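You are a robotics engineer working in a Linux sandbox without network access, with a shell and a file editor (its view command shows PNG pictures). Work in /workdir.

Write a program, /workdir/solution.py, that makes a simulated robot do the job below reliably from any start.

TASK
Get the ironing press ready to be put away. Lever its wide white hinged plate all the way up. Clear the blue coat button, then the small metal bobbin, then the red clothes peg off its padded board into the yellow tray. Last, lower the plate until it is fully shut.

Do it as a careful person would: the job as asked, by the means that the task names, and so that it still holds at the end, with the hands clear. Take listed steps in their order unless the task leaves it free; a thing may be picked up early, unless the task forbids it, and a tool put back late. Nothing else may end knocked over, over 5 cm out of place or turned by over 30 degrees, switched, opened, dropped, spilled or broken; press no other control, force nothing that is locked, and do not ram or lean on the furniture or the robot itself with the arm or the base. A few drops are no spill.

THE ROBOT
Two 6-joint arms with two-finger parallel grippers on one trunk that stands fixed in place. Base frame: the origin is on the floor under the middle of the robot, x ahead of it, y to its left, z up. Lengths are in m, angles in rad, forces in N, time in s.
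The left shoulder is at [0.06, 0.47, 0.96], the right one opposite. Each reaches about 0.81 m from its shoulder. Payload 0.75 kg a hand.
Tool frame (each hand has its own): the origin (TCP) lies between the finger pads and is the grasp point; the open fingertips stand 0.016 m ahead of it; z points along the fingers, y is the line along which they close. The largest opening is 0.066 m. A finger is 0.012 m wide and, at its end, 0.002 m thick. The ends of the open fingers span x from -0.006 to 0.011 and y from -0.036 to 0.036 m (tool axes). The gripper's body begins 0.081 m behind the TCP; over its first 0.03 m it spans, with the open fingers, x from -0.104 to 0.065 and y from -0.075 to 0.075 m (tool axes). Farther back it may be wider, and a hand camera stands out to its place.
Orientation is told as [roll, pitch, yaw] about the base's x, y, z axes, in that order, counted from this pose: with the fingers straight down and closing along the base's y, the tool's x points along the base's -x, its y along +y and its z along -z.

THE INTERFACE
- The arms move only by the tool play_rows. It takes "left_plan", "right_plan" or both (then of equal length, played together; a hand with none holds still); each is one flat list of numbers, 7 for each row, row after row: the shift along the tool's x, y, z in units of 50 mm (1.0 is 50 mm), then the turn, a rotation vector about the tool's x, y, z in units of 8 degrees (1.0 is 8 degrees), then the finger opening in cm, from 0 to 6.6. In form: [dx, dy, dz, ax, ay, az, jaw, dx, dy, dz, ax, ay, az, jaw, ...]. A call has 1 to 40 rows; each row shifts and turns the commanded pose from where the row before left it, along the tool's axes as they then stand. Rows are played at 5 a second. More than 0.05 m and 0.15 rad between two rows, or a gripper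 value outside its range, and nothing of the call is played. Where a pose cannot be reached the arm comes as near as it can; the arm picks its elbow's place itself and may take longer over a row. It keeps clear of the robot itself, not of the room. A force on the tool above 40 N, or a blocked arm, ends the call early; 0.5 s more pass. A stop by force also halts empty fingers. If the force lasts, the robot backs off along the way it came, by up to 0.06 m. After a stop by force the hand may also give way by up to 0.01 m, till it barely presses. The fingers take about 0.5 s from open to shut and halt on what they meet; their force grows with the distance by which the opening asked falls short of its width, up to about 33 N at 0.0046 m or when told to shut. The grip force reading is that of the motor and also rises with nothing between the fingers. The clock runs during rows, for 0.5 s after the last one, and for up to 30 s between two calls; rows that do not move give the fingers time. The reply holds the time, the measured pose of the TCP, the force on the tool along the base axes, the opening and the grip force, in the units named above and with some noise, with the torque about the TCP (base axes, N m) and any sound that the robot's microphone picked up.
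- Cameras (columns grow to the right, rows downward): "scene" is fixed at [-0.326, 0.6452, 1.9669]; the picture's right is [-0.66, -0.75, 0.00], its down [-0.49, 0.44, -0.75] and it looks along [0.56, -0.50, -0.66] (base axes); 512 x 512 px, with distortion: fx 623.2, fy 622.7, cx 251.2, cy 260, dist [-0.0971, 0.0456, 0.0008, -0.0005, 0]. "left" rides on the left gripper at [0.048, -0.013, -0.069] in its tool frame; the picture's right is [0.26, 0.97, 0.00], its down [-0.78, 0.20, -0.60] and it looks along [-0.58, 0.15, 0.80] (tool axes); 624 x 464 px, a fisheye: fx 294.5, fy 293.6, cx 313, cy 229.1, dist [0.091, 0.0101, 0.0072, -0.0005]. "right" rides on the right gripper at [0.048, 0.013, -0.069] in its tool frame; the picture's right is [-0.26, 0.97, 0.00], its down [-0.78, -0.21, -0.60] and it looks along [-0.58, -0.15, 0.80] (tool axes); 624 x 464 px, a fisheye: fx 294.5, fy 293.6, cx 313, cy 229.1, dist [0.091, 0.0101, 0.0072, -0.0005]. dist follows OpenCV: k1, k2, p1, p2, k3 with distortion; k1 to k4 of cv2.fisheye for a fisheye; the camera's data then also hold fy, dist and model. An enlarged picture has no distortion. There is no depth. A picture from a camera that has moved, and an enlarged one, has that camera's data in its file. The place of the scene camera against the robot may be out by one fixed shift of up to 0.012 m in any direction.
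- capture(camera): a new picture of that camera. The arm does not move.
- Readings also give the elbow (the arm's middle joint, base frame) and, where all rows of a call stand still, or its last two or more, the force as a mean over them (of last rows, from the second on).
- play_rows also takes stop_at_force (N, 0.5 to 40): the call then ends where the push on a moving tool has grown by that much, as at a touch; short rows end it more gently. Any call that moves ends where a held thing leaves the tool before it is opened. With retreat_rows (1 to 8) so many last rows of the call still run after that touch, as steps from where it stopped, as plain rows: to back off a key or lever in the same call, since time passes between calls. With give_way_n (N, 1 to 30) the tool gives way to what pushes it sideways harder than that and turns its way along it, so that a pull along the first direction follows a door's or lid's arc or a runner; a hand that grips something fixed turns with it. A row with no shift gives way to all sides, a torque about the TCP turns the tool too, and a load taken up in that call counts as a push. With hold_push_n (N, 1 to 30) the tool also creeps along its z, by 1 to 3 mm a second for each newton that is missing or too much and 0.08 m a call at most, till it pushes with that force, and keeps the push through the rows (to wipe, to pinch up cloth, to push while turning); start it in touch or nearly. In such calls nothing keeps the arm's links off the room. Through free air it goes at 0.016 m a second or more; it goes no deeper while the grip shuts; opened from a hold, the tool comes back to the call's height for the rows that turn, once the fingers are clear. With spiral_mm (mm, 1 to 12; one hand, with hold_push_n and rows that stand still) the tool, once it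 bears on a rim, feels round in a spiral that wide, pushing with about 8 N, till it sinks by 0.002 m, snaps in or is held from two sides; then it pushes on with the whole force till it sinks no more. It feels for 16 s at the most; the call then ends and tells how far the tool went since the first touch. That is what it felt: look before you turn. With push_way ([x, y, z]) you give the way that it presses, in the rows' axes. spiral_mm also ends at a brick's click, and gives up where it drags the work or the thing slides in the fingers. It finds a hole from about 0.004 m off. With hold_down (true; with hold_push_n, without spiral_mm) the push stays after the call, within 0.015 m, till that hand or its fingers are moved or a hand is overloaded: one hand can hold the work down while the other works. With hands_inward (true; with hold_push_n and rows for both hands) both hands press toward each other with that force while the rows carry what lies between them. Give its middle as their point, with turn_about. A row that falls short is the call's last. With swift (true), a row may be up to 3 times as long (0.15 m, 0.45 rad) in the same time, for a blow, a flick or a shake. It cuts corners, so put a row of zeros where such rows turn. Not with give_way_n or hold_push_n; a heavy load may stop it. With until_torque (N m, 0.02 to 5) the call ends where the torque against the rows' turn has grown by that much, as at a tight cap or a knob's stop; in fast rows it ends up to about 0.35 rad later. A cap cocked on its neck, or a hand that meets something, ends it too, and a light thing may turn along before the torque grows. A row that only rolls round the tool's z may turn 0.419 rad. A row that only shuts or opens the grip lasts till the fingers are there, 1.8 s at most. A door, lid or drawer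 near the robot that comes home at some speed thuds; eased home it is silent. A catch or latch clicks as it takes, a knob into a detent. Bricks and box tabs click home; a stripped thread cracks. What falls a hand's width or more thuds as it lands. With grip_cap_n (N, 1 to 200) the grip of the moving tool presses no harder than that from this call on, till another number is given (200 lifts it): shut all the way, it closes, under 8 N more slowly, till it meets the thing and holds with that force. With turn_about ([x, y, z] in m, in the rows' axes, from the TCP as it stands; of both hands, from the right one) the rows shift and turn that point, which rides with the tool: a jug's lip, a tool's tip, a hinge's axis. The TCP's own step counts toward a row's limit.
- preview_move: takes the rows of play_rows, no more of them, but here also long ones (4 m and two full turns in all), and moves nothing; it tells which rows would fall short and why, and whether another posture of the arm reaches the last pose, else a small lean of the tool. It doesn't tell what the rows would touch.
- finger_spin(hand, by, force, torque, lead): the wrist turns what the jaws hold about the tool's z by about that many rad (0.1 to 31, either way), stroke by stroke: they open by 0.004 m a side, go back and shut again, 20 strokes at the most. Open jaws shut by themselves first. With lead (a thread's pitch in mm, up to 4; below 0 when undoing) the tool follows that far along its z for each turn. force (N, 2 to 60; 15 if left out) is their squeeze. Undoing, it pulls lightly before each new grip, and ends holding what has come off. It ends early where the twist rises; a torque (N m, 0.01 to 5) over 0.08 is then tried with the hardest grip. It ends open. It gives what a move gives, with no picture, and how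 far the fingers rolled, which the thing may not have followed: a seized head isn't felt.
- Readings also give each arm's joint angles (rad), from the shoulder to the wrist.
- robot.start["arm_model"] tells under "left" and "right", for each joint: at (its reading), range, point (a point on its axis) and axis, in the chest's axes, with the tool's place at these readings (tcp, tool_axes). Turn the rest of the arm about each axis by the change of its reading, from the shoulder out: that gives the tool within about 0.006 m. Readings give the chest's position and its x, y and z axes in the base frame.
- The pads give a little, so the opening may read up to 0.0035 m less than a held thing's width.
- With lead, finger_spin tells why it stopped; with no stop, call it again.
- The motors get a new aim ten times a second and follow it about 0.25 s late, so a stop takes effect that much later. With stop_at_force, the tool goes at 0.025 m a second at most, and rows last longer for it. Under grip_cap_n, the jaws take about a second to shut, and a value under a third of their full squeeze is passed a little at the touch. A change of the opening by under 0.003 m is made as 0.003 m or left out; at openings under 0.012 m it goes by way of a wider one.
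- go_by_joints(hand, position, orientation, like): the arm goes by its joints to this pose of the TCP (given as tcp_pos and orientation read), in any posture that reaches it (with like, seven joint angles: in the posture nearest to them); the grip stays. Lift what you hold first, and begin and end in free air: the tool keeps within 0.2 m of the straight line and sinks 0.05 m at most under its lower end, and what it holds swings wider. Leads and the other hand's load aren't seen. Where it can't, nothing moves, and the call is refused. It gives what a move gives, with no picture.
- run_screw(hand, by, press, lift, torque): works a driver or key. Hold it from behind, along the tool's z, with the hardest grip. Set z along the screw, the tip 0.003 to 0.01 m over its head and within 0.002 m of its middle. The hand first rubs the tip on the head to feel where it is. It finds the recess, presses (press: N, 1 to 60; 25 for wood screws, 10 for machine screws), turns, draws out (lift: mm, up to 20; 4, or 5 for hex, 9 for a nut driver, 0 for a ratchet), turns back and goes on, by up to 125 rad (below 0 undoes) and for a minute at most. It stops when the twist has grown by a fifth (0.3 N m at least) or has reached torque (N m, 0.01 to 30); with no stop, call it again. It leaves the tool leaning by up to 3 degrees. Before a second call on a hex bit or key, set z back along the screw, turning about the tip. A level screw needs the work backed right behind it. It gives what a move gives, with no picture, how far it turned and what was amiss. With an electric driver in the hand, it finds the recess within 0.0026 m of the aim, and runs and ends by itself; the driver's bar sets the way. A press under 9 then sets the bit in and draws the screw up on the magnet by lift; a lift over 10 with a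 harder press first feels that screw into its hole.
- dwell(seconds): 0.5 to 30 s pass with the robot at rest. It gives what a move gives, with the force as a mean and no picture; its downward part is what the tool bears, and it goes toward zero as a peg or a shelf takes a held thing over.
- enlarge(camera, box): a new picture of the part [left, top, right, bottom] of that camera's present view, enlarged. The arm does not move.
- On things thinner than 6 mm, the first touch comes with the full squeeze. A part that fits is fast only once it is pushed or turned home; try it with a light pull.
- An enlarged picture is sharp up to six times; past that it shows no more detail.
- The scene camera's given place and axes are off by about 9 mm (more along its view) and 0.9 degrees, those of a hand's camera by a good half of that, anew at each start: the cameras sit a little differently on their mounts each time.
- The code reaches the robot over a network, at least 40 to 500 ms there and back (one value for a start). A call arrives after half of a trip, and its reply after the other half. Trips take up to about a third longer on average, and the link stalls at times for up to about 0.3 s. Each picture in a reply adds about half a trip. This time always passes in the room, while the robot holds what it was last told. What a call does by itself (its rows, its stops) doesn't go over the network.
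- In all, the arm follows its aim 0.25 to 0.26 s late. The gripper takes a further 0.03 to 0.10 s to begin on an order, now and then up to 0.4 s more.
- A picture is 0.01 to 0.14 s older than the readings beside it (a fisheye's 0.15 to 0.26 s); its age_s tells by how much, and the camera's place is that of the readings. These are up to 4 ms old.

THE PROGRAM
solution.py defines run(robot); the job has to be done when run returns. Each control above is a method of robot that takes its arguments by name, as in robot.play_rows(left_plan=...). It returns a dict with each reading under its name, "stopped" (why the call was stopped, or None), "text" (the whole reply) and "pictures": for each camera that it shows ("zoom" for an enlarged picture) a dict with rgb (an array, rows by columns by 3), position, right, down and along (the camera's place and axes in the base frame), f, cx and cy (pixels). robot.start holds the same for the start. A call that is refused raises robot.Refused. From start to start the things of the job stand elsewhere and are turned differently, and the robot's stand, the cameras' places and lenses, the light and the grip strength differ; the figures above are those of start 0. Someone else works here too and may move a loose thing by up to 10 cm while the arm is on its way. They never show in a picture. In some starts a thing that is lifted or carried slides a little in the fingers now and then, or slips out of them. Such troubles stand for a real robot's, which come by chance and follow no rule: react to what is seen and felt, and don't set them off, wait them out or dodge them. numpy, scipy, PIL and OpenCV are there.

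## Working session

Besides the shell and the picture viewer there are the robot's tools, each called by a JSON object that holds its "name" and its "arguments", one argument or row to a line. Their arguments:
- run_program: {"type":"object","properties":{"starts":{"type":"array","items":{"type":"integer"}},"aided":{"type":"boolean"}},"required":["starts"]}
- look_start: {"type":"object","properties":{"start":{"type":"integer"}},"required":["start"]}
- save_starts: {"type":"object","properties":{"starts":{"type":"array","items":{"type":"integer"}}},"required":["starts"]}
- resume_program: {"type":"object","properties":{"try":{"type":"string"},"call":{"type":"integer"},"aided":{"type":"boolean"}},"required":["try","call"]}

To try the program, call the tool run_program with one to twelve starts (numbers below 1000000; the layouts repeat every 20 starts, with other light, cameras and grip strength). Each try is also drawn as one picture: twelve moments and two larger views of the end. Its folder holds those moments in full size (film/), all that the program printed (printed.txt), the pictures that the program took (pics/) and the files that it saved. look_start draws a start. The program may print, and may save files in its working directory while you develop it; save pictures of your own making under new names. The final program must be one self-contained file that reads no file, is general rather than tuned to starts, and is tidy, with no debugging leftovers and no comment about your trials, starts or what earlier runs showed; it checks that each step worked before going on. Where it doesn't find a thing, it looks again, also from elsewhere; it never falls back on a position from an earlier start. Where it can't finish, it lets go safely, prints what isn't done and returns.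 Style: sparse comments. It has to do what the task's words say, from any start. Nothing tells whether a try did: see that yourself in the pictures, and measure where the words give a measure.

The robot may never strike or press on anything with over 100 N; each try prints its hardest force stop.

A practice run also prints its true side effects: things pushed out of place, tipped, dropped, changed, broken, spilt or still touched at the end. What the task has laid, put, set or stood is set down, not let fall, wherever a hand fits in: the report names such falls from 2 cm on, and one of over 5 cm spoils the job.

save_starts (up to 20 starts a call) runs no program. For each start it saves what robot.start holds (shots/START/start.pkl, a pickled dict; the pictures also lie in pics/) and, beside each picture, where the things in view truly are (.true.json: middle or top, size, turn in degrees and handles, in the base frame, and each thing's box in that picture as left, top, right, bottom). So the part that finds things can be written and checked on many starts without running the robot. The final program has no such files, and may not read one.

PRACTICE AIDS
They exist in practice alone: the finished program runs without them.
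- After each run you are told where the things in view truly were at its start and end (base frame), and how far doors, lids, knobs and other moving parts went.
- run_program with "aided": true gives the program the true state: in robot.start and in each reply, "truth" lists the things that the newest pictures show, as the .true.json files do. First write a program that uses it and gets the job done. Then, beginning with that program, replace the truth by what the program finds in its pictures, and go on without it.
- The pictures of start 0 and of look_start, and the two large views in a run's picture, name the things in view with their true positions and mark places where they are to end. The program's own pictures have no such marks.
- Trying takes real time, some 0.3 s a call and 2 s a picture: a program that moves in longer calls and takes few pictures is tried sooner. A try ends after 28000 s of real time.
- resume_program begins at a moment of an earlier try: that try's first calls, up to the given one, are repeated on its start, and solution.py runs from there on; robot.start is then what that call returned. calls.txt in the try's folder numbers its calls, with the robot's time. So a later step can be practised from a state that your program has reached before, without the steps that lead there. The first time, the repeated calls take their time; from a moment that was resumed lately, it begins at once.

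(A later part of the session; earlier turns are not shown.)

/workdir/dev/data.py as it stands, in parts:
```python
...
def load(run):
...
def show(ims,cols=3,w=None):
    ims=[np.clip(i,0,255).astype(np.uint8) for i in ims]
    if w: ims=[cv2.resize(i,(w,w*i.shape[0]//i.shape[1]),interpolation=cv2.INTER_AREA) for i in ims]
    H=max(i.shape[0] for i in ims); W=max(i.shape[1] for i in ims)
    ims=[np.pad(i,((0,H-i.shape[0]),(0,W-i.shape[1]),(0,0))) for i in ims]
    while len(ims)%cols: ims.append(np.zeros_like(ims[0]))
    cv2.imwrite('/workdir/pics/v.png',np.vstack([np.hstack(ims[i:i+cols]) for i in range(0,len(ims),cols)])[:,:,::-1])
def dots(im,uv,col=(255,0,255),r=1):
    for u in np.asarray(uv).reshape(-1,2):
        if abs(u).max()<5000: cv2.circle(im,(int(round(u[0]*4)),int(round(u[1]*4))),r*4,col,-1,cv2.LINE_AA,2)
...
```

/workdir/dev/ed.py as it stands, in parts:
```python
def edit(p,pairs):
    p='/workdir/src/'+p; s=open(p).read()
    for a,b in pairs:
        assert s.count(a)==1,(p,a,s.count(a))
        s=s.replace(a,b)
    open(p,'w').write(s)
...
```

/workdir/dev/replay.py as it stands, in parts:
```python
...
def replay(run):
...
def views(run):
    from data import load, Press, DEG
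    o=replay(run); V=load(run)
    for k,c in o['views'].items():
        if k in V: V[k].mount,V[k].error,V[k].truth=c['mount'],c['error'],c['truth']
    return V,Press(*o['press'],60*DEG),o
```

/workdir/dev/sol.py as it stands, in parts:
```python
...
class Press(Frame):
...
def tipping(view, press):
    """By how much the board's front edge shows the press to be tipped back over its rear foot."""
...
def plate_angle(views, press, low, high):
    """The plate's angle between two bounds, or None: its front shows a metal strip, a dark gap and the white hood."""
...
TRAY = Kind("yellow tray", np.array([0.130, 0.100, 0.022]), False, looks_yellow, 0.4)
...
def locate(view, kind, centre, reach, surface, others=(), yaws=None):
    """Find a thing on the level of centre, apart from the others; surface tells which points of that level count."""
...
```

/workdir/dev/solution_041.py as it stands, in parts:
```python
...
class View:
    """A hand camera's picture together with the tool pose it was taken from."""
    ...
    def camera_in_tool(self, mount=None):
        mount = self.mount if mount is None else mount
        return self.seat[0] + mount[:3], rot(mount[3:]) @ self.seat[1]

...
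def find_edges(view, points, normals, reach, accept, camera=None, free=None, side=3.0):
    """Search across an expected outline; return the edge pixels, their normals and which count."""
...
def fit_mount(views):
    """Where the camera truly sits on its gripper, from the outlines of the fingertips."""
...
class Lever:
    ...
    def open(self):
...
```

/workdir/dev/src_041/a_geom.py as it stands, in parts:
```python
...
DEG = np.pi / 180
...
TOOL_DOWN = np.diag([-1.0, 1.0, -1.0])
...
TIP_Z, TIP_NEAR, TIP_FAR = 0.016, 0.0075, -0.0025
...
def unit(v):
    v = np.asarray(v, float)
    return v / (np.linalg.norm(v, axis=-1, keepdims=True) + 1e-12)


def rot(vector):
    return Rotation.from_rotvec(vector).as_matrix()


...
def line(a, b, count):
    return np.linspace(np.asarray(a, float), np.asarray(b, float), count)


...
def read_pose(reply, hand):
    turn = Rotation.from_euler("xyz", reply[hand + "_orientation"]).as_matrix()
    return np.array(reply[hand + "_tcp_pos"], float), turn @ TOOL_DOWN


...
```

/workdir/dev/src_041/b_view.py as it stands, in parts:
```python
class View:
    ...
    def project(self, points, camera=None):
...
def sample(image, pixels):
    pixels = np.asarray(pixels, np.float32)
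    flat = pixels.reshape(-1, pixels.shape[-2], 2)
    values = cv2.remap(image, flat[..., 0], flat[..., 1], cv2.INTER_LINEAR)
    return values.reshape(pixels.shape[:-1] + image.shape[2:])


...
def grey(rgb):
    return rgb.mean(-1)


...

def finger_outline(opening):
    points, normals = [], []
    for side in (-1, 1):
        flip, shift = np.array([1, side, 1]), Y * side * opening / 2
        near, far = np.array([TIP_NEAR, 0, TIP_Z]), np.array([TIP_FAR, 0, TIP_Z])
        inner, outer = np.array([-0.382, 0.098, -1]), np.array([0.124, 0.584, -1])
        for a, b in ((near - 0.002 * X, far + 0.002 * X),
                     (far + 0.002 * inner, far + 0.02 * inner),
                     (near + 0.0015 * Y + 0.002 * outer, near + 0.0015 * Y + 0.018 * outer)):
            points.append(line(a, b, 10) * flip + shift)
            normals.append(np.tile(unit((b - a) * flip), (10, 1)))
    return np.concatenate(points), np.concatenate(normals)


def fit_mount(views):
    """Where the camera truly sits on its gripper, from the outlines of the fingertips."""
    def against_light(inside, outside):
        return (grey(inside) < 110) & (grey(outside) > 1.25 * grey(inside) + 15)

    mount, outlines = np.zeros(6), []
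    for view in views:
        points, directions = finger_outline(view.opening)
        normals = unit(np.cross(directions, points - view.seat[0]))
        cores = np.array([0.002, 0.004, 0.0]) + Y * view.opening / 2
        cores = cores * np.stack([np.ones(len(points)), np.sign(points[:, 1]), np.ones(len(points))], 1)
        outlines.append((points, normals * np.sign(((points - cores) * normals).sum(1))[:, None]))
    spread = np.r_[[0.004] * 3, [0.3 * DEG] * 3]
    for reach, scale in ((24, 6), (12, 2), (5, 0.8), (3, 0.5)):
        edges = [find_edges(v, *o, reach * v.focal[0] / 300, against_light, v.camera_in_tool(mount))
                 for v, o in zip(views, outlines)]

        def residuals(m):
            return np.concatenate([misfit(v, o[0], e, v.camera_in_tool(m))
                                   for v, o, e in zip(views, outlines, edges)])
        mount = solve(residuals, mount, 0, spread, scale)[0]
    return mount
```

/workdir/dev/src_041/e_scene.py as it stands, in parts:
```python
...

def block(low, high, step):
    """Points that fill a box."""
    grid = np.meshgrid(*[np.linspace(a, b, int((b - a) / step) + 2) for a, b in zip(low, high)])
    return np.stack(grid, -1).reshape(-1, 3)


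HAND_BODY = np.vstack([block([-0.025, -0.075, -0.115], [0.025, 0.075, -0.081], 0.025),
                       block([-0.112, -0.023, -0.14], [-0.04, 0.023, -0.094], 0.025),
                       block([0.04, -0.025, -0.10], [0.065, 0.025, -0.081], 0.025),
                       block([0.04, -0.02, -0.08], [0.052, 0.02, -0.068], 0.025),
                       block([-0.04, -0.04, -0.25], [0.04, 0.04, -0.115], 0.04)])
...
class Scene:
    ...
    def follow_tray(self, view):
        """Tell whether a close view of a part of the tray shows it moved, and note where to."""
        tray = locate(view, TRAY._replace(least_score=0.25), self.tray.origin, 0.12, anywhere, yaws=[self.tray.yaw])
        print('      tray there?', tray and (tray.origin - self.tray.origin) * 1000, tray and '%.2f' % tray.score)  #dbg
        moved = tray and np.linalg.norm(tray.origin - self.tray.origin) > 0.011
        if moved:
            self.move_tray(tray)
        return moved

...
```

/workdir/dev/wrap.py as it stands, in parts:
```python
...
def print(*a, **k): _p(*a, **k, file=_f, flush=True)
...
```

View /workdir/pics/v.png

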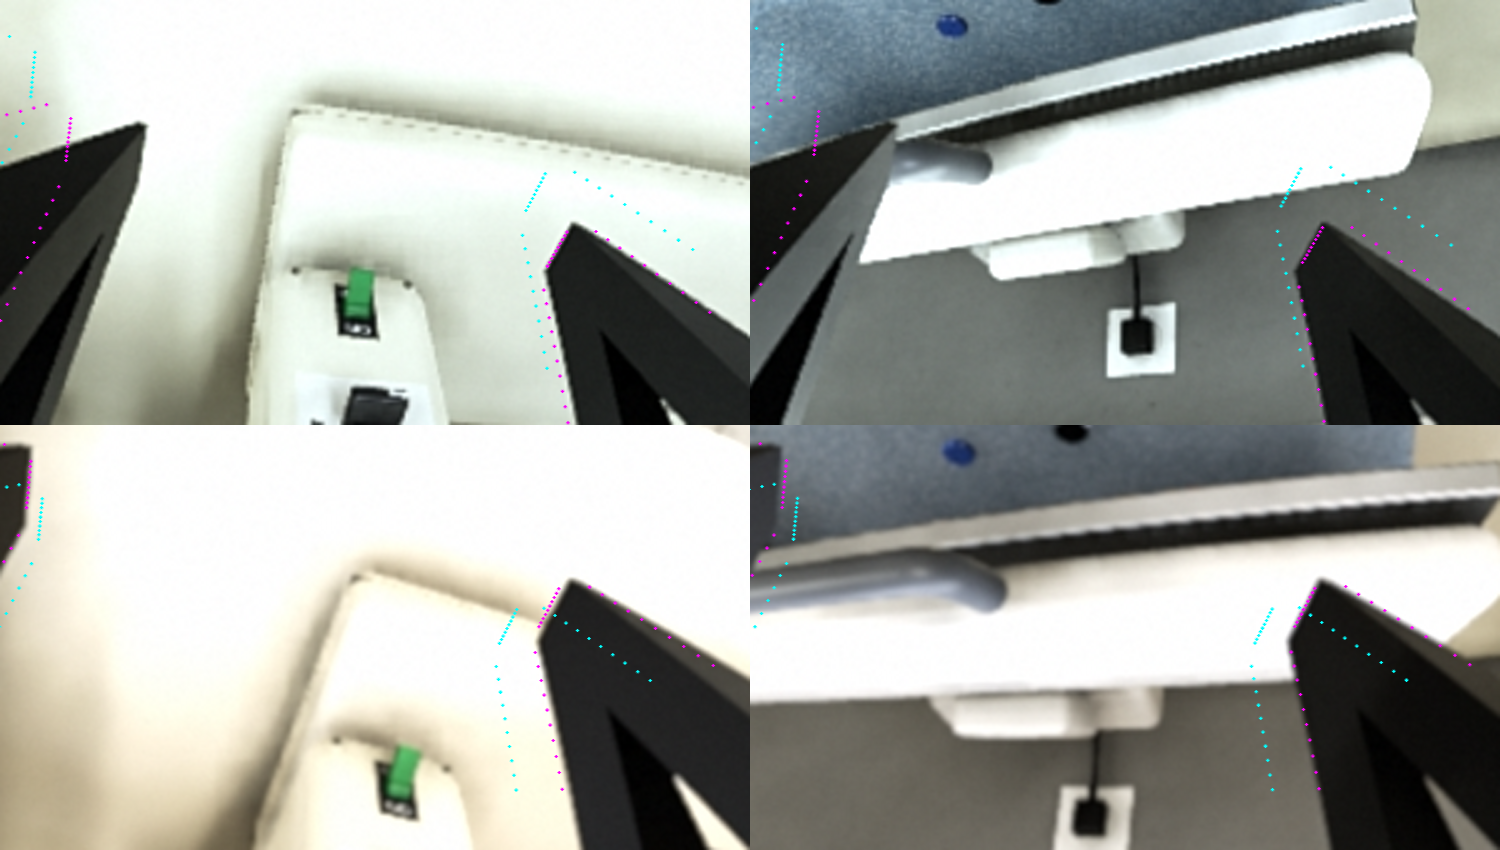

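```bash
cd /workdir; cat dev/ed.py; cd dev; python - <<'E'
from ed import edit
edit('b_view.py',[("""    mount, outlines = np.zeros(6), []
    for view in views:
        points, directions = finger_outline(view.opening)
        normals = unit(np.cross(directions, points - view.seat[0]))
        cores = np.array([0.002, 0.004, 0.0]) + Y * view.opening / 2
        cores = cores * np.stack([np.ones(len(points)), np.sign(points[:, 1]), np.ones(len(points))], 1)
        outlines.append((points, normals * np.sign(((points - cores) * normals).sum(1))[:, None]))
    spread = np.r_[[0.004] * 3, [0.3 * DEG] * 3]
    for reach, scale in ((24, 6), (12, 2), (5, 0.8), (3, 0.5)):
""","""    outlines = [finger_outline(view) for view in views]
    mount = np.r_[guess_mount(views, outlines), 0, 0, 0]
    spread = np.r_[[0.005] * 3, [0.3 * DEG] * 3]
    for reach, scale in ((10, 2), (5, 0.8), (3, 0.5)):
"""),
("""def finger_outline(opening):
    points, normals = [], []
    for side in (-1, 1):
        flip, shift = np.array([1, side, 1]), Y * side * opening / 2
        near, far = np.array([TIP_NEAR, 0, TIP_Z]), np.array([TIP_FAR, 0, TIP_Z])
        inner, outer = np.array([-0.382, 0.098, -1]), np.array([0.124, 0.584, -1])
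        for a, b in ((near - 0.002 * X, far + 0.002 * X),
                     (far + 0.002 * inner, far + 0.02 * inner),
                     (near + 0.0015 * Y + 0.002 * outer, near + 0.0015 * Y + 0.018 * outer)):
            points.append(line(a, b, 10) * flip + shift)
            normals.append(np.tile(unit((b - a) * flip), (10, 1)))
    return np.concatenate(points), np.concatenate(normals)
""","""def finger_outline(view):
    \"\"\"Points and normals of the fingertips' silhouette, in the tool frame.\"\"\"
    near, far, core = np.array([[TIP_NEAR, 0, TIP_Z], [TIP_FAR, 0, TIP_Z], [0.002, 0.004, 0]]) + Y * view.opening / 2
    inner, outer = np.array([-0.382, 0.098, -1]), np.array([0.124, 0.584, -1])
    edges = ((near - 0.002 * X, far + 0.002 * X), (far + 0.002 * inner, far + 0.02 * inner),
             (near + 0.0015 * Y + 0.002 * outer, near + 0.0015 * Y + 0.018 * outer))
    points, normals = [], []
    for flip, (a, b) in itertools.product(([1, -1, 1], [1, 1, 1]), edges):
        points.append(line(a, b, 10) * flip)
        normal = unit(np.cross((b - a) * flip, a * flip - view.seat[0]))
        normals.append(np.tile(normal * np.sign(normal @ ((a - core) * flip)), (10, 1)))
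    return np.concatenate(points), np.concatenate(normals)


def guess_mount(views, outlines):
    \"\"\"The shift of the camera that puts both fingers' outlines where dark meets light.\"\"\"
    shifts, contrast = block([-0.02] * 3, [0.02] * 3, 0.002), 0
    for view, (points, normals) in zip(views, outlines):
        light = np.log(grey(view.rgb) + 20)
        inside, outside = (sample(light, view.project(points + gap * normals - shifts[:, None], view.seat))
                           for gap in (-0.0015, 0.0015))
        contrast = contrast + np.tanh(outside - inside).mean(1)
    return shifts[contrast.argmax()]
""")])
edit('e_scene.py',[('''def block(low, high, step):
    """Points that fill a box."""
    grid = np.meshgrid(*[np.linspace(a, b, int((b - a) / step) + 2) for a, b in zip(low, high)])
    return np.stack(grid, -1).reshape(-1, 3)


HAND_BODY''','''HAND_BODY''')])
E
cat ../src/a_geom.py; sed -n 1,12p ../src/e_scene.py
```

```text
def edit(p,pairs):
    p='/workdir/src/'+p; s=open(p).read()
    for a,b in pairs:
        assert s.count(a)==1,(p,a,s.count(a))
        s=s.replace(a,b)
    open(p,'w').write(s)
def between(p,a,b,new):
    p='/workdir/src/'+p; s=open(p).read(); i=s.index(a); j=s.index(b,i) if b else len(s)
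    open(p,'w').write(s[:i]+new+s[j:])
"""Open the ironing press, clear its board into the tray, and shut it again."""
import itertools
from collections import namedtuple
from copy import copy

import cv2
import numpy as np
from scipy.optimize import least_squares
from scipy.spatial.transform import Rotation

DEG = np.pi / 180
X, Y, Z = np.eye(3)
TOOL_DOWN = np.diag([-1.0, 1.0, -1.0])

# Fingertips in the tool frame.
TIP_Z, TIP_NEAR, TIP_FAR = 0.016, 0.0075, -0.0025
OPEN = 0.066
TOOL_ERROR = np.array([0.005, 0.005, 0.005, 1.6 * DEG, 1.8 * DEG, 2.6 * DEG])

# The press in its own frame: origin in the middle of the board's top, x towards the hinge.
BOARD_X, BOARD_Y, BOARD_THICK, BOARD_ROUND = 0.14, 0.30, 0.022, 0.008
HINGE = np.array([0.18, 0.0, 0.065])
TABLE_Z = -0.085
PLATE_TRAVEL = 60 * DEG
AJAR = 25 * DEG  # assumed for what the plate hides, until its angle is measured

# The plate as it lies when shut, from the hinge.
BAR = np.array([-0.3646, 0.0, -0.032])
BAR_HALF = 0.10
PLATE_LOW, PLATE_HIGH = np.array([-0.32, -0.30, -0.065]), np.array([-0.04, 0.30, -0.012])
SHOE_DROOP = 1 * DEG


class Trouble(Exception):
    pass


def unit(v):
    v = np.asarray(v, float)
    return v / (np.linalg.norm(v, axis=-1, keepdims=True) + 1e-12)


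def rot(vector):
    return Rotation.from_rotvec(vector).as_matrix()


def rotvec(matrix):
    return Rotation.from_matrix(matrix).as_rotvec()


def line(a, b, count):
    return np.linspace(np.asarray(a, float), np.asarray(b, float), count)


def level_grid(xs, ys, height=0.0):
    return np.stack(np.meshgrid(xs, ys, [height], indexing="ij"), -1)[:, :, 0]


def leaning(heading, lean, spin=0.0):
    """Tool axes with the fingers down, leaning towards heading, and spun about the vertical."""
    return rot(Z * heading) @ rot(-Y * lean) @ rot(Z * spin) @ TOOL_DOWN


def read_pose(reply, hand):
    turn = Rotation.from_euler("xyz", reply[hand + "_orientation"]).as_matrix()
    return np.array(reply[hand + "_tcp_pos"], float), turn @ TOOL_DOWN


def true_pose(pose, error):
    """A read pose corrected by a shift (base axes) and a turn (tool axes)."""
    return pose[0] + error[:3], pose[1] @ rot(error[3:])


def box_distance(points, low, high):
    """Distance from a box, below zero inside it."""
    beyond = np.maximum(low - points, points - high)
    return np.linalg.norm(np.maximum(beyond, 0), axis=-1) + np.minimum(beyond.max(-1), 0)


class Frame:
    """A level frame."""

    def __init__(self, origin, yaw):
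        self.origin, self.yaw, self.axes = np.array(origin, float), yaw, rot(Z * yaw)

    def to_base(self, points):
        return np.asarray(points) @ self.axes.T + self.origin

    def to_local(self, points):
        return (np.asarray(points) - self.origin) @ self.axes


class Press(Frame):
    def __init__(self, origin, yaw, angle=None):
        super().__init__(origin, yaw)
        self.angle = angle

    def from_plate(self, points, angle):
        return self.to_base(np.asarray(points) @ rot(Y * angle).T + HINGE)

    def to_plate(self, points, angle):
        return (self.to_local(points) - HINGE) @ rot(Y * angle)

    def tangent(self, angle):
        """The way the bar goes as the plate opens."""
        return self.axes @ rot(Y * angle) @ unit(np.cross(Y, BAR))

    def angle_at(self, bar_point):
        arm = self.to_local(bar_point) - HINGE
        return np.arctan2(arm[2], -arm[0]) - np.arctan2(BAR[2], -BAR[0])


BOARD, IN_TRAY, TABLE = "on the board", "in the tray", "on the table"
LEVELS = {BOARD: 0.0, IN_TRAY: TABLE_Z + 0.004, TABLE: TABLE_Z}
TRAY_WALL, TABLE_FRONT = 0.004, -0.25

Stance = namedtuple("Stance", "point heading lean")


HAND_BODY = np.vstack([block([-0.025, -0.075, -0.115], [0.025, 0.075, -0.081], 0.025),
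                       block([-0.112, -0.023, -0.14], [-0.04, 0.023, -0.094], 0.025),
                       block([0.04, -0.025, -0.10], [0.065, 0.025, -0.081], 0.025),
                       block([0.04, -0.02, -0.08], [0.052, 0.02, -0.068], 0.025),
                       block([-0.04, -0.04, -0.25], [0.04, 0.04, -0.115], 0.04)])
```

{"name": "save_starts", "arguments": {
  "starts": [1000,1001,1002,1003,1004,1005,1006,1007,1008,1009,1010,1011,1012,1013,1014,1015,1016,1017,1018,1019]
}}

```text
shots/1000: start.pkl, pics/000_scene.true.json, pics/000_right.true.json, pics/000_left.true.json
shots/1001: start.pkl, pics/000_scene.true.json, pics/000_right.true.json, pics/000_left.true.json
shots/1002: start.pkl, pics/000_scene.true.json, pics/000_right.true.json, pics/000_left.true.json
shots/1003: start.pkl, pics/000_scene.true.json, pics/000_right.true.json, pics/000_left.true.json
shots/1004: start.pkl, pics/000_scene.true.json, pics/000_right.true.json, pics/000_left.true.json
shots/1005: start.pkl, pics/000_scene.true.json, pics/000_right.true.json, pics/000_left.true.json
shots/1006: start.pkl, pics/000_scene.true.json, pics/000_right.true.json, pics/000_left.true.json
shots/1007: start.pkl, pics/000_scene.true.json, pics/000_right.true.json, pics/000_left.true.json
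shots/1008: start.pkl, pics/000_scene.true.json, pics/000_right.true.json, pics/000_left.true.json
shots/1009: start.pkl, pics/000_scene.true.json, pics/000_right.true.json, pics/000_left.true.json
shots/1010: start.pkl, pics/000_scene.true.json, pics/000_right.true.json, pics/000_left.true.json
shots/1011: start.pkl, pics/000_scene.true.json, pics/000_right.true.json, pics/000_left.true.json
shots/1012: start.pkl, pics/000_scene.true.json, pics/000_right.true.json, pics/000_left.true.json
shots/1013: start.pkl, pics/000_scene.true.json, pics/000_right.true.json, pics/000_left.true.json
shots/1014: start.pkl, pics/000_scene.true.json, pics/000_right.true.json, pics/000_left.true.json
shots/1015: start.pkl, pics/000_scene.true.json, pics/000_right.true.json, pics/000_left.true.json
shots/1016: start.pkl, pics/000_scene.true.json, pics/000_right.true.json, pics/000_left.true.json
shots/1017: start.pkl, pics/000_scene.true.json, pics/000_right.true.json, pics/000_left.true.json
shots/1018: start.pkl, pics/000_scene.true.json, pics/000_right.true.json, pics/000_left.true.json
shots/1019: start.pkl, pics/000_scene.true.json, pics/000_right.true.json, pics/000_left.true.json
```

```bash
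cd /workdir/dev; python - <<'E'
from ed import edit
edit('a_geom.py',[('''def leaning(heading, lean, spin=0.0):''','''def block(low, high, step):
    """Points that fill a box."""
    grid = np.meshgrid(*[np.linspace(a, b, int((b - a) / step) + 2) for a, b in zip(low, high)])
    return np.stack(grid, -1).reshape(-1, 3)


def leaning(heading, lean, spin=0.0):''')])
edit('e_scene.py',[('''lean")


HAND_BODY''','''lean")

HAND_BODY''')])
E
grep -n "spin" ../src/*.py; grep -n "leaning(" ../src/*.py | grep -v "def " | cut -c1-170
cat > t78.py <<'E'
import sys, glob, numpy as np, cv2, pickle, json, time
from data import *
old={'__name__':'m'}; exec(open('/workdir/dev/solution_041.py').read(),old)
def inl(views,m):
    out=[]
    for v in views:
        p,n=finger_outline(v); c=v.camera_in_tool(m)
        e=find_edges(v,p,n,3,lambda i,o:(grey(i)<110)&(grey(o)>1.25*grey(i)+15),c)
        r=abs(((v.project(p,c)-e[0])*e[1]).sum(1)); ok=e[2]&(r<1.5); out+=[int(ok[:30].sum()),int(ok[30:].sum())]
    return out
def jview(f):
    j=json.load(open(f[:-3]+'json')); j['rgb']=cv2.imread(f)[...,::-1]; h='left' if 'left' in f[-9:] else 'right'
    cam=np.array([j[k] for k in('right','down','along')]).T; s=1 if h=='left' else -1
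    seat=np.array([[.255*s,.967,0],[-.775,.205*s,-.597],[-.578,.152*s,.802]]).T
    R=cam@np.linalg.inv(seat); p=np.array(j['position'])-R@[.048,-.0125*s,-.070]
    return View(j,(p,R),.0659,np.zeros(6),np.zeros(6))
cases={}
for d in sorted(glob.glob('/workdir/runs/0[2-4]*_start*')):
    s=int(d.split('start')[1])
    for h in('left','right'):
        fs=sorted(glob.glob(d+'/pics/*_%s.png'%h))[:2]
        if len(fs)==2 and (s,h) not in cases and not d.split('/')[-1][:3] in('034','035','036','037'): cases[s,h]=[jview(f) for f in fs]
for d in sorted(glob.glob('/workdir/shots/10??')):
    r=pickle.load(open(d+'/start.pkl','rb'))
    for h in('left','right'): cases[int(d[-4:]),h]=[View(r['pictures'][h],read_pose(r,h),r[h+'_width'],np.zeros(6),np.zeros(6))]
ts=[];ms=[]
for k,vs in sorted(cases.items()):
    t=time.process_time(); m=fit_mount(vs); ts.append(time.process_time()-t); mo=old['fit_mount'](vs); ms.append(m[:3])
    i=inl(vs,m); d=np.linalg.norm(m[:3]-mo[:3])*1000
    if d>0.7 or sum(i[0::2])<14*len(vs) or sum(i[1::2])<14*len(vs): print(k,'new',m[:3]*1000,i,'old',mo[:3]*1000,inl(vs,mo))
print(len(cases),'time',np.mean(ts),'sd',np.std(ms,0)*1000,'max',np.abs(ms).max(0)*1000)
E
python t78.py
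```

```text
../src/a_geom.py:65:def leaning(heading, lean, spin=0.0):
../src/a_geom.py:67:    return rot(Z * heading) @ rot(-Y * lean) @ rot(Z * spin) @ TOOL_DOWN
../src/e_scene.py:26:    axes = leaning(stance.heading, stance.lean)
../src/f_job.py:10:    arm.go((np.array([0.25, y, height]), leaning(-arm.side * inward, lean * DEG)))
../src/g_clear.py:36:                other.go((np.array([0.28, other.side * 0.4, 1.16]), leaning(-other.side * 20 * DEG, 10 * DEG)))
../src/g_clear.py:49:            arm.go((self.press.to_base(place), leaning(self.press.yaw + heading * DEG, lean * DEG)))
../src/g_clear.py:115:        load = Thing(kind, np.zeros(3), 0.0).outline() @ leaning(0, held.lean) + bite(held.lean)
(36, 'right') new [-7.4 -4.6 10.3] [19, 29, 26, 27] old [-6.5 -3.3  7.3] [18, 14, 28, 10]
(67, 'right') new [-9.8  5.5  1.2] [26, 18, 27, 26] old [  0.6   2.  -12.6] [5, 6, 0, 10]
(68, 'right') new [ 6.9  8.5 -7.5] [13, 18, 30, 23] old [ 3.1  4.7 -0.6] [15, 0, 29, 5]
(78, 'left') new [  8.7 -13.9  -4.9] [30, 30, 10, 30] old [ 2.5 -7.2  5.1] [1, 21, 1, 23]
(1000, 'right') new [ 11.1   8.3 -15.7] [24, 12] old [ 5.1  2.  -3.7] [30, 14]
(1004, 'right') new [-3.1  3.9 -4.2] [13, 27] old [-3.3  4.  -3.6] [12, 27]
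(1008, 'right') new [ 2.2 -0.8 -2.4] [12, 30] old [ 2.2 -0.8 -2.4] [13, 29]
(1012, 'right') new [-5.8  3.5  7.5] [30, 17] old [-4.2  2.6  3.2] [8, 18]
(1015, 'right') new [-4.   1.1 -1.5] [12, 28] old [-4.   1.1 -1.5] [10, 29]
(1017, 'right') new [-1.2  3.7  2.1] [30, 27] old [ 2.   2.3 -5.3] [10, 26]
156 time 0.27033269198076926 sd [4.1 3.4 4.5] max [11.4 13.9 15.7]
```

```bash
cd /workdir/dev; python - <<'E'
from ed import edit
edit('a_geom.py',[('''def leaning(heading, lean, spin=0.0):
    """Tool axes with the fingers down, leaning towards heading, and spun about the vertical."""
    return rot(Z * heading) @ rot(-Y * lean) @ rot(Z * spin) @ TOOL_DOWN''','''def leaning(heading, lean):
    """Tool axes with the fingers down, leaning towards heading."""
    return rot(Z * heading) @ rot(-Y * lean) @ TOOL_DOWN''')])
E
cat > t79.py <<'E'
exec(open('t78.py').read().split('ts=[]')[0])
ims=[]
for k in [(1000,'right'),(1017,'right'),(68,'right'),(67,'right')]:
    vs=cases[k]; m=fit_mount(vs); mo=old['fit_mount'](vs)
    for v in vs:
        box=(130,110,460,300); s=1.5
        im=cv2.resize(v.rgb[box[1]:box[3],box[0]:box[2]],None,fx=s,fy=s,interpolation=cv2.INTER_CUBIC).clip(0,255).astype(np.uint8).copy()
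        pts,_=finger_outline(v)
        dots(im,(v.project(pts,v.camera_in_tool(m))-box[:2]+.5)*s-.5); dots(im,(v.project(pts,v.camera_in_tool(mo))-box[:2]+.5)*s-.5,(0,255,255))
        ims.append(im)
show(ims,3)
E
python t79.py
```

```text
(no output)
```

View /workdir/pics/v.png

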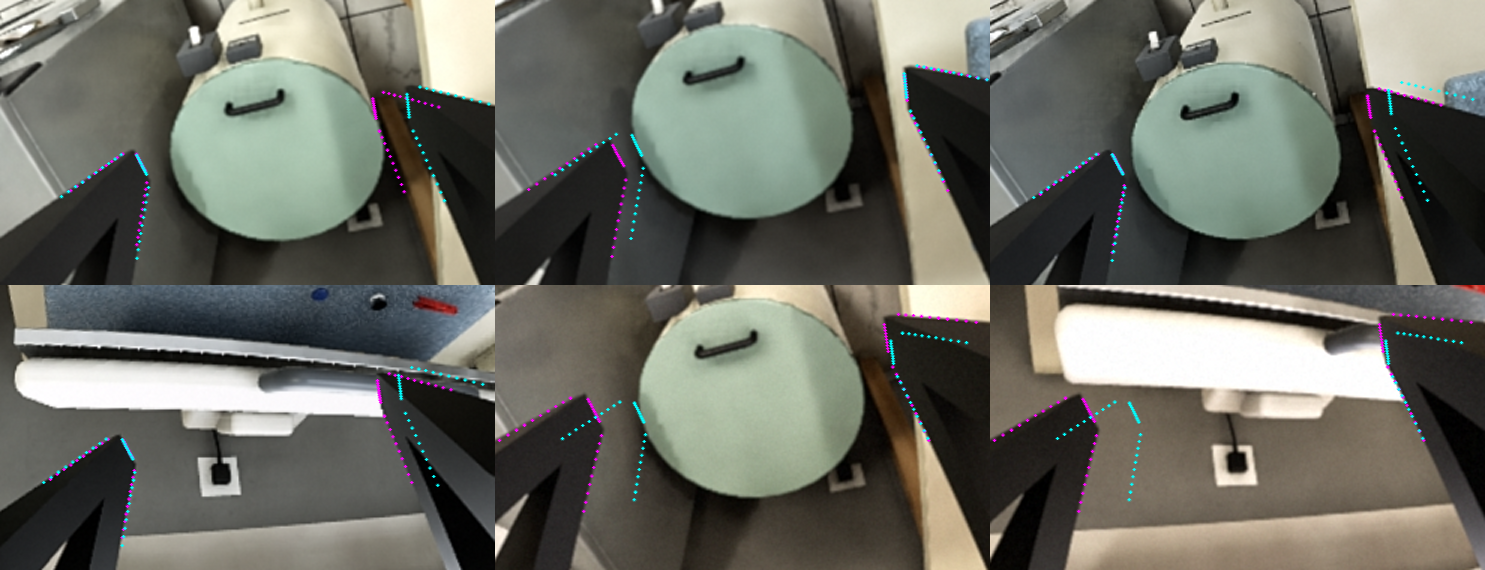

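```bash
cd /workdir/dev; cat > t80.py <<'E'
import sys, numpy as np
import replay, replay2, data
from data import *
np.set_printoptions(precision=2, suppress=True)
K=TRAY._replace(least_score=-1)
for run in sys.argv[1:]:
    V,press,o=(replay2 if run[:3] in('030','031') else replay).views(run)
    trays=[f for f in o['finds'] if f[1]=='yellow tray']
    yaw=None; wide={f[0] for f in trays if f[3]>.3}; c=0
    for n,_,centre,reach,t in trays:
        if n in wide:
            if reach<.1 and t: yaw=t[1]; home=t[0]
            continue
        if n not in V: continue
        c+=1
        if c>9: break
        v=V[n]; best=locate(v,K,home,0.12,anywhere,yaws=[yaw])
        res=[best.score-locate(v,K,home+d,0.011,anywhere,yaws=[yaw]).score for d in ([0,0,0],[.025,0,0],[-.025,0,0],[0,.025,0],[0,-.025,0],[.05,0,0],[-.05,0,0],[0,.05,0],[0,-.05,0])]
        print(run,n,'best %.2f'%best.score,np.round((best.origin-home)[:2]*1000),np.array(res))
E
python t80.py 042_start87 042_start78 042_start81 033_start58 033_start65 039_start73 031_start45 031_start49 2>&1 | tail -50
```

```text
042_start87 68 best 0.41 [1. 1.] [-0.    0.04  0.23  0.13  0.07  0.2   0.34  0.23  0.18]
042_start87 94 best 0.43 [1. 1.] [-0.    0.02  0.13  0.16  0.2   0.17  0.29  0.24  0.26]
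042_start87 119 best 0.27 [ 3. 39.] [0.02 0.16 0.27 0.   0.06 0.15 0.22 0.   0.15]
042_start87 121 best 0.28 [0. 0.] [-0.    0.1   0.14  0.13  0.2   0.08  0.2   0.17  0.24]
042_start87 123 best 0.27 [ 3. 38.] [0.02 0.17 0.27 0.   0.05 0.16 0.21 0.   0.15]
042_start87 125 best 0.28 [-1.  0.] [-0.    0.11  0.14  0.12  0.2   0.08  0.2   0.17  0.25]
042_start87 127 best 0.28 [ 0. 36.] [ 0.01  0.19  0.27 -0.    0.05  0.18  0.23  0.    0.15]
042_start87 129 best 0.28 [0. 0.] [0.   0.14 0.18 0.1  0.19 0.09 0.22 0.14 0.25]
042_start87 149 best 0.28 [-1. 41.] [0.01 0.15 0.22 0.   0.07 0.1  0.28 0.   0.16]
042_start78 93 best 0.45 [14. 23.] [0.   0.02 0.06 0.   0.19 0.23 0.33 0.2  0.33]
042_start78 95 best 0.43 [-7.  3.] [0.   0.02 0.08 0.   0.18 0.17 0.34 0.27 0.31]
042_start78 97 best 0.43 [15. -1.] [0.02 0.   0.08 0.02 0.15 0.18 0.33 0.28 0.23]
042_start78 99 best 0.40 [-7. 13.] [0.   0.   0.09 0.01 0.14 0.14 0.35 0.25 0.21]
042_start78 101 best 0.44 [11.  0.] [0.   0.01 0.07 0.02 0.16 0.21 0.29 0.3  0.27]
042_start78 103 best 0.36 [-9.  1.] [-0.    0.03  0.1   0.    0.15  0.1   0.34  0.23  0.2 ]
042_start78 135 best 0.41 [-7.  0.] [0.   0.04 0.1  0.03 0.15 0.17 0.38 0.19 0.22]
042_start78 164 best 0.36 [-15.  -5.] [0.01 0.11 0.   0.08 0.13 0.2  0.24 0.3  0.17]
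042_start78 166 best 0.39 [-6.  5.] [-0.    0.2   0.03  0.1   0.15  0.25  0.2   0.33  0.22]
042_start81 74 best 0.47 [1. 0.] [0.   0.04 0.23 0.17 0.08 0.22 0.4  0.27 0.22]
042_start81 102 best 0.49 [-2. -2.] [-0.    0.04  0.13  0.19  0.18  0.27  0.3   0.24  0.3 ]
042_start81 123 best 0.36 [-2. -5.] [-0.    0.19  0.21  0.04  0.07  0.18  0.32  0.04  0.24]
033_start58 83 best 0.46 [ 1. -2.] [0.   0.01 0.1  0.22 0.17 0.19 0.29 0.25 0.29]
033_start58 105 best 0.34 [-1. -2.] [0.   0.16 0.2  0.05 0.08 0.19 0.27 0.06 0.23]
033_start65 68 best 0.40 [-1.  4.] [0.   0.1  0.19 0.02 0.18 0.28 0.29 0.08 0.34]
033_start65 97 best 0.41 [-4.  0.] [0.   0.06 0.16 0.16 0.12 0.24 0.26 0.27 0.17]
033_start65 128 best 0.34 [-5. -4.] [-0.    0.21  0.17  0.02  0.04  0.24  0.23  0.05  0.14]
039_start73 84 best 0.37 [-2. -5.] [0.   0.02 0.09 0.21 0.14 0.1  0.29 0.32 0.2 ]
039_start73 109 best 0.45 [ 0. -2.] [0.   0.02 0.19 0.18 0.16 0.16 0.33 0.3  0.28]
039_start73 135 best 0.34 [-2. -2.] [-0.    0.21  0.19  0.05  0.09  0.19  0.29  0.06  0.21]
031_start45 102 best 0.44 [ 0. -2.] [-0.    0.06  0.21  0.2   0.1   0.26  0.31  0.3   0.21]
031_start45 154 best 0.56 [ 0. -1.] [-0.    0.15  0.16  0.2   0.17  0.38  0.3   0.26  0.34]
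031_start45 211 best 0.43 [-4. -4.] [-0.    0.26  0.21  0.05  0.06  0.3   0.35  0.08  0.24]
031_start49 83 best 0.55 [-1. -1.] [-0.    0.08  0.24  0.21  0.1   0.29  0.46  0.35  0.25]
031_start49 131 best 0.56 [8. 0.] [-0.    0.03  0.17  0.19  0.24  0.33  0.32  0.26  0.37]
```

```bash
cd /workdir; cut -c1-150 runs/042_start81/log.txt | grep "^goal\|look:\|^press\|^grip\|^left\|^relax\|^down\|shift" | head -70; grep -n -i "force\|stop" runs/042_start81/calls.txt | head
```

```text
press [514.5 -31.5 872. ] 1.5 26.2 [-2.7  1.7  3.8]
grip -0.16 held 25.6 true 25.0 F [ 0  0 -4] w 0.0139 1.23 bz 0.887
   look: expected 26.2 seen 26.8 true 25.0 tipped -0.11 score 1.43
   shift [ 6.4 63.5  4.9]
goal 26.8 push 12.0 sw -0.15 held 26.8 true 25.0 F [ 2 22 -4] w 0.0138 1.24 bz 0.887
goal 29.8 push 12.1 sw -0.08 held 28.8 true 27.1 F [-1 20 -5] w 0.0139 1.25 bz 0.887
goal 31.8 push 13.5 sw -0.02 held 31.4 true 29.6 F [-4 16 -6] w 0.0139 1.26 bz 0.887
goal 34.4 push 14.1 sw 0.05 held 34.1 true 32.4 F [-3 18 -5] w 0.0139 1.26 bz 0.887
goal 37.1 push 14.5 sw 0.12 held 37.2 true 35.5 F [-4 16 -5] w 0.0138 1.26 bz 0.887
goal 40.2 push 14.4 sw 0.19 held 40.3 true 38.7 F [-2 20 -2] w 0.0138 1.26 bz 0.887
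goal 43.3 push 14.2 sw 0.28 held 43.5 true 42.0 F [-2 21  0] w 0.0136 1.26 bz 0.887
goal 46.5 push 13.9 sw 0.36 held 46.8 true 45.2 F [ 0 21  1] w 0.0134 1.27 bz 0.887
goal 49.8 push 13.5 sw 0.45 held 50.0 true 48.5 F [-3 15 -1] w 0.0133 1.27 bz 0.887
   look: expected 50.0 seen 49.3 true 48.5 tipped -0.01 score 1.09
goal 53.0 push 13.2 sw 0.54 held 53.2 true 51.6 F [ 1 19  2] w 0.0131 1.28 bz 0.887
   look: expected 49.3 seen 52.0 true 51.7 tipped -0.04 score 1.35
goal 56.2 push 12.9 sw 0.63 held 56.2 true 54.6 F [ 0 18  1] w 0.0128 1.29 bz 0.887
   look: expected 52.0 seen 54.9 true 54.6 tipped -0.06 score 1.43
goal 59.2 push 12.9 sw 0.73 held 59.3 true 57.5 F [ 2 17  3] w 0.0126 1.30 bz 0.887
   look: expected 54.9 seen 58.0 true 57.6 tipped -0.01 score 1.34
goal 61.7 push 12.8 sw 0.83 held 61.7 true 59.8 F [-2 14  1] w 0.0125 1.33 bz 0.887
   look: expected 58.0 seen 60.1 true 59.8 tipped -0.04 score 1.27
goal 62.5 push 12.7 sw 0.87 held 62.1 true 60.0 F [-14   6  -2] w 0.0123 1.34 bz 0.887
   look: expected 60.1 seen 60.5 true 60.0 tipped 0.03 score 1.10
goal 62.9 push 13.3 sw 0.90 held 62.6 true 60.0 F [-16   3  -2] w 0.0122 1.35 bz 0.888
   look: expected 60.5 seen 60.4 true 60.0 tipped 0.16 score 1.21
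goal 63.4 push 13.9 sw 0.92 held 62.6 true 60.0 F [-18   0  -5] w 0.0115 1.37 bz 0.888
   look: expected 60.4 seen 60.5 true 60.0 tipped 0.28 score 1.20
relaxed held 62.3 true 60.0 F [-10  -7  -5] w 0.0114 1.37 bz 0.887
left held 58.6 true 60.0 F [12 13  6] w 0.0504 1.58 bz 0.887
   look: expected 60.0 seen 60.3 true 60.0 tipped -0.00 score 1.51
grip 0.65 held 61.3 true 59.7 F [-8 -9  0] w 0.0146 1.29 bz 0.806
   look: expected 60.0 seen 60.1 true 59.7 tipped 0.03 score 1.48
   shift [-3.8 65.3 -8.8]
down held 40.8 true 40.2 F [10  9  4] w 0.0136 1.65 bz 0.806
down held 23.4 true 22.4 F [ 6 -2  5] w 0.0136 1.84 bz 0.806
down held 4.8 true 3.7 F [ 2 -3  7] w 0.013 1.91 bz 0.806
press 2 held 3.5 true 2.4 F [ -8 -10   6] w 0.013 1.91 bz 0.806
press 2 held 2.3 true 1.2 F [ -9 -10   6] w 0.013 1.91 bz 0.806
press 2 held 1.2 true 0.1 F [ -8 -11   6] w 0.0128 1.91 bz 0.806
press 2 held 1.1 true -0.0 F [-16 -17  16] w 0.0128 1.91 bz 0.806
press 5 held 1.1 true -0.0 F [-18 -24  21] w 0.0128 1.91 bz 0.806
relaxed held 1.2 true -0.0 F [ -8 -14   2] w 0.0126 1.90 bz 0.806
left held 3.4 true -0.0 F [ 4 14 -7] w 0.0498 1.92 bz 0.806
   look: expected 1.1 seen 0.6 true -0.0 tipped 0.00 score 1.03
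```

```bash
cd /workdir/dev; python - <<'E'
from ed import edit
edit('e_scene.py',[('''        """Tell whether a close view of a part of the tray shows it moved, and note where to."""
        tray = locate(view, TRAY._replace(least_score=0.25), self.tray.origin, 0.12, anywhere, yaws=[self.tray.yaw])
        print('      tray there?', tray and (tray.origin - self.tray.origin) * 1000, tray and '%.2f' % tray.score)  #dbg
        moved = tray and np.linalg.norm(tray.origin - self.tray.origin) > 0.011
''','''        """Tell whether a close view of a part of the tray fits another place clearly better, and note that place."""
        known, tray = (locate(view, TRAY._replace(least_score=-1), self.tray.origin, reach, anywhere,
                              yaws=[self.tray.yaw]) for reach in (0.011, 0.12))
        print('      tray there?', tray and (tray.origin - self.tray.origin) * 1000, tray and '%.2f' % tray.score, known and '%.2f' % known.score)  #dbg
        moved = known and tray and tray.score > max(known.score + 0.06, 0.25)
''')])
E
cat > t81.py <<'E'
import glob, pickle, replay, json
from data import *
for f in sorted(glob.glob('/workdir/runs/042_start81/rec*.pkl')):
    n,kw,r=pickle.load(open(f,'rb'))
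    if r.get('stopped'): print(f[-7:-4],[k for k in kw],len(kw.get('left_plan',kw.get('right_plan')))//7,r['stopped'],r['left_tcp_pos'],r['left_contact_force'],r['right_tcp_pos'],r['right_contact_force'])
V,press,o=replay.views('042_start81')
ks=[k for k in V if isinstance(k,int) and V[k].hand=='left']; print(ks[:12]); v0=V[ks[5]]
for f in sorted(glob.glob('/workdir/runs/041_start81/pics/*left.png'))[1:12]:
    j=json.load(open(f[:-3]+'json'))
    if np.linalg.norm(np.array(j['position'])-v0.picture['position'])>.01: continue
    v=copy(v0); v.rgb=cv2.imread(f)[...,::-1].astype(np.float32); p=Press(press.origin,press.yaw,55*DEG)
    a=plate_angle([v],p,20*DEG,66*DEG); p.angle=a
    print(f[-12:],np.round((np.array(j['position'])-v0.picture['position'])*1000,1),'%.1f'%(a/DEG),'%.2f'%(tipping(v,p)/DEG))
E
python t81.py; sed -n 20,45p ../runs/041_start81/calls.txt | tr '\n' ';'
```

```text
049 ['left_plan'] 2 stopped in row 2 (left hand): the force on the tool passed its limit at 40 N (the readings are from after the stop); the commanded pose is now the measured one [0.4731, -0.0118, 0.9171] [9.9, -11.2, 4.0] [0.2854, -0.4006, 1.1578] [-0.7, 1.7, 1.4]
050 ['left_plan'] 7 stopped in row 5 (left hand): the force on the tool passed its limit at 40 N (the readings are from after the stop); the commanded pose is now the measured one [0.4594, -0.0111, 0.9318] [-22.6, 27.0, -7.2] [0.2855, -0.4006, 1.1578] [0.0, 0.9, -0.1]
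072 ['left_plan'] 7 stopped in row 7 (left hand): the force on the tool passed its limit at 40 N (the readings are from after the stop); the commanded pose is now the measured one [0.461, -0.0159, 0.9131] [-3.6, 2.9, 0.4] [0.2861, -0.4007, 1.1578] [-0.4, -0.4, -0.7]
[2, 12, 22, 24, 26, 28, 30, 32, 34, 36, 42, 45]
002_left.png [-0.9  3.1 -1.3] 25.8 0.94
015_left.png [-0.2  1.1  0.6] 25.2 -0.05
028_left.png [-0.1  0.2  0.1] 49.0 0.02
031_left.png [-0.1  0.2  0.1] 51.7 0.04
033_left.png [-0.1  0.1  0. ] 54.8 0.06
036_left.png [0. 0. 0.] 57.8 0.08
038_left.png [ 0.   0.  -0.1] 58.6 0.08
041_left.png [ 0.  -0.1 -0.1] 59.4 0.09
049_left.png [ 0.1 -0.3 -0.3] 59.4 0.12
20 41.1 s play_rows;21 43.0 s play_rows;22 43.4 s capture;23 45.9 s play_rows;24 46.2 s capture;25 48.4 s play_rows;26 48.8 s capture;27 51.0 s play_rows;28 51.4 s capture;29 53.6 s play_rows;30 54.0 s capture;31 56.2 s play_rows;32 56.6 s capture;33 58.0 s play_rows;34 59.9 s play_rows;35 62.0 s play_rows;36 64.1 s play_rows;37 68.2 s play_rows;38 68.6 s capture;39 71.2 s play_rows;40 73.8 s play_rows;41 74.2 s capture;42 79.0 s play_rows;43 80.3 s play_rows;44 80.7 s capture;45 82.5 s play_rows;
```

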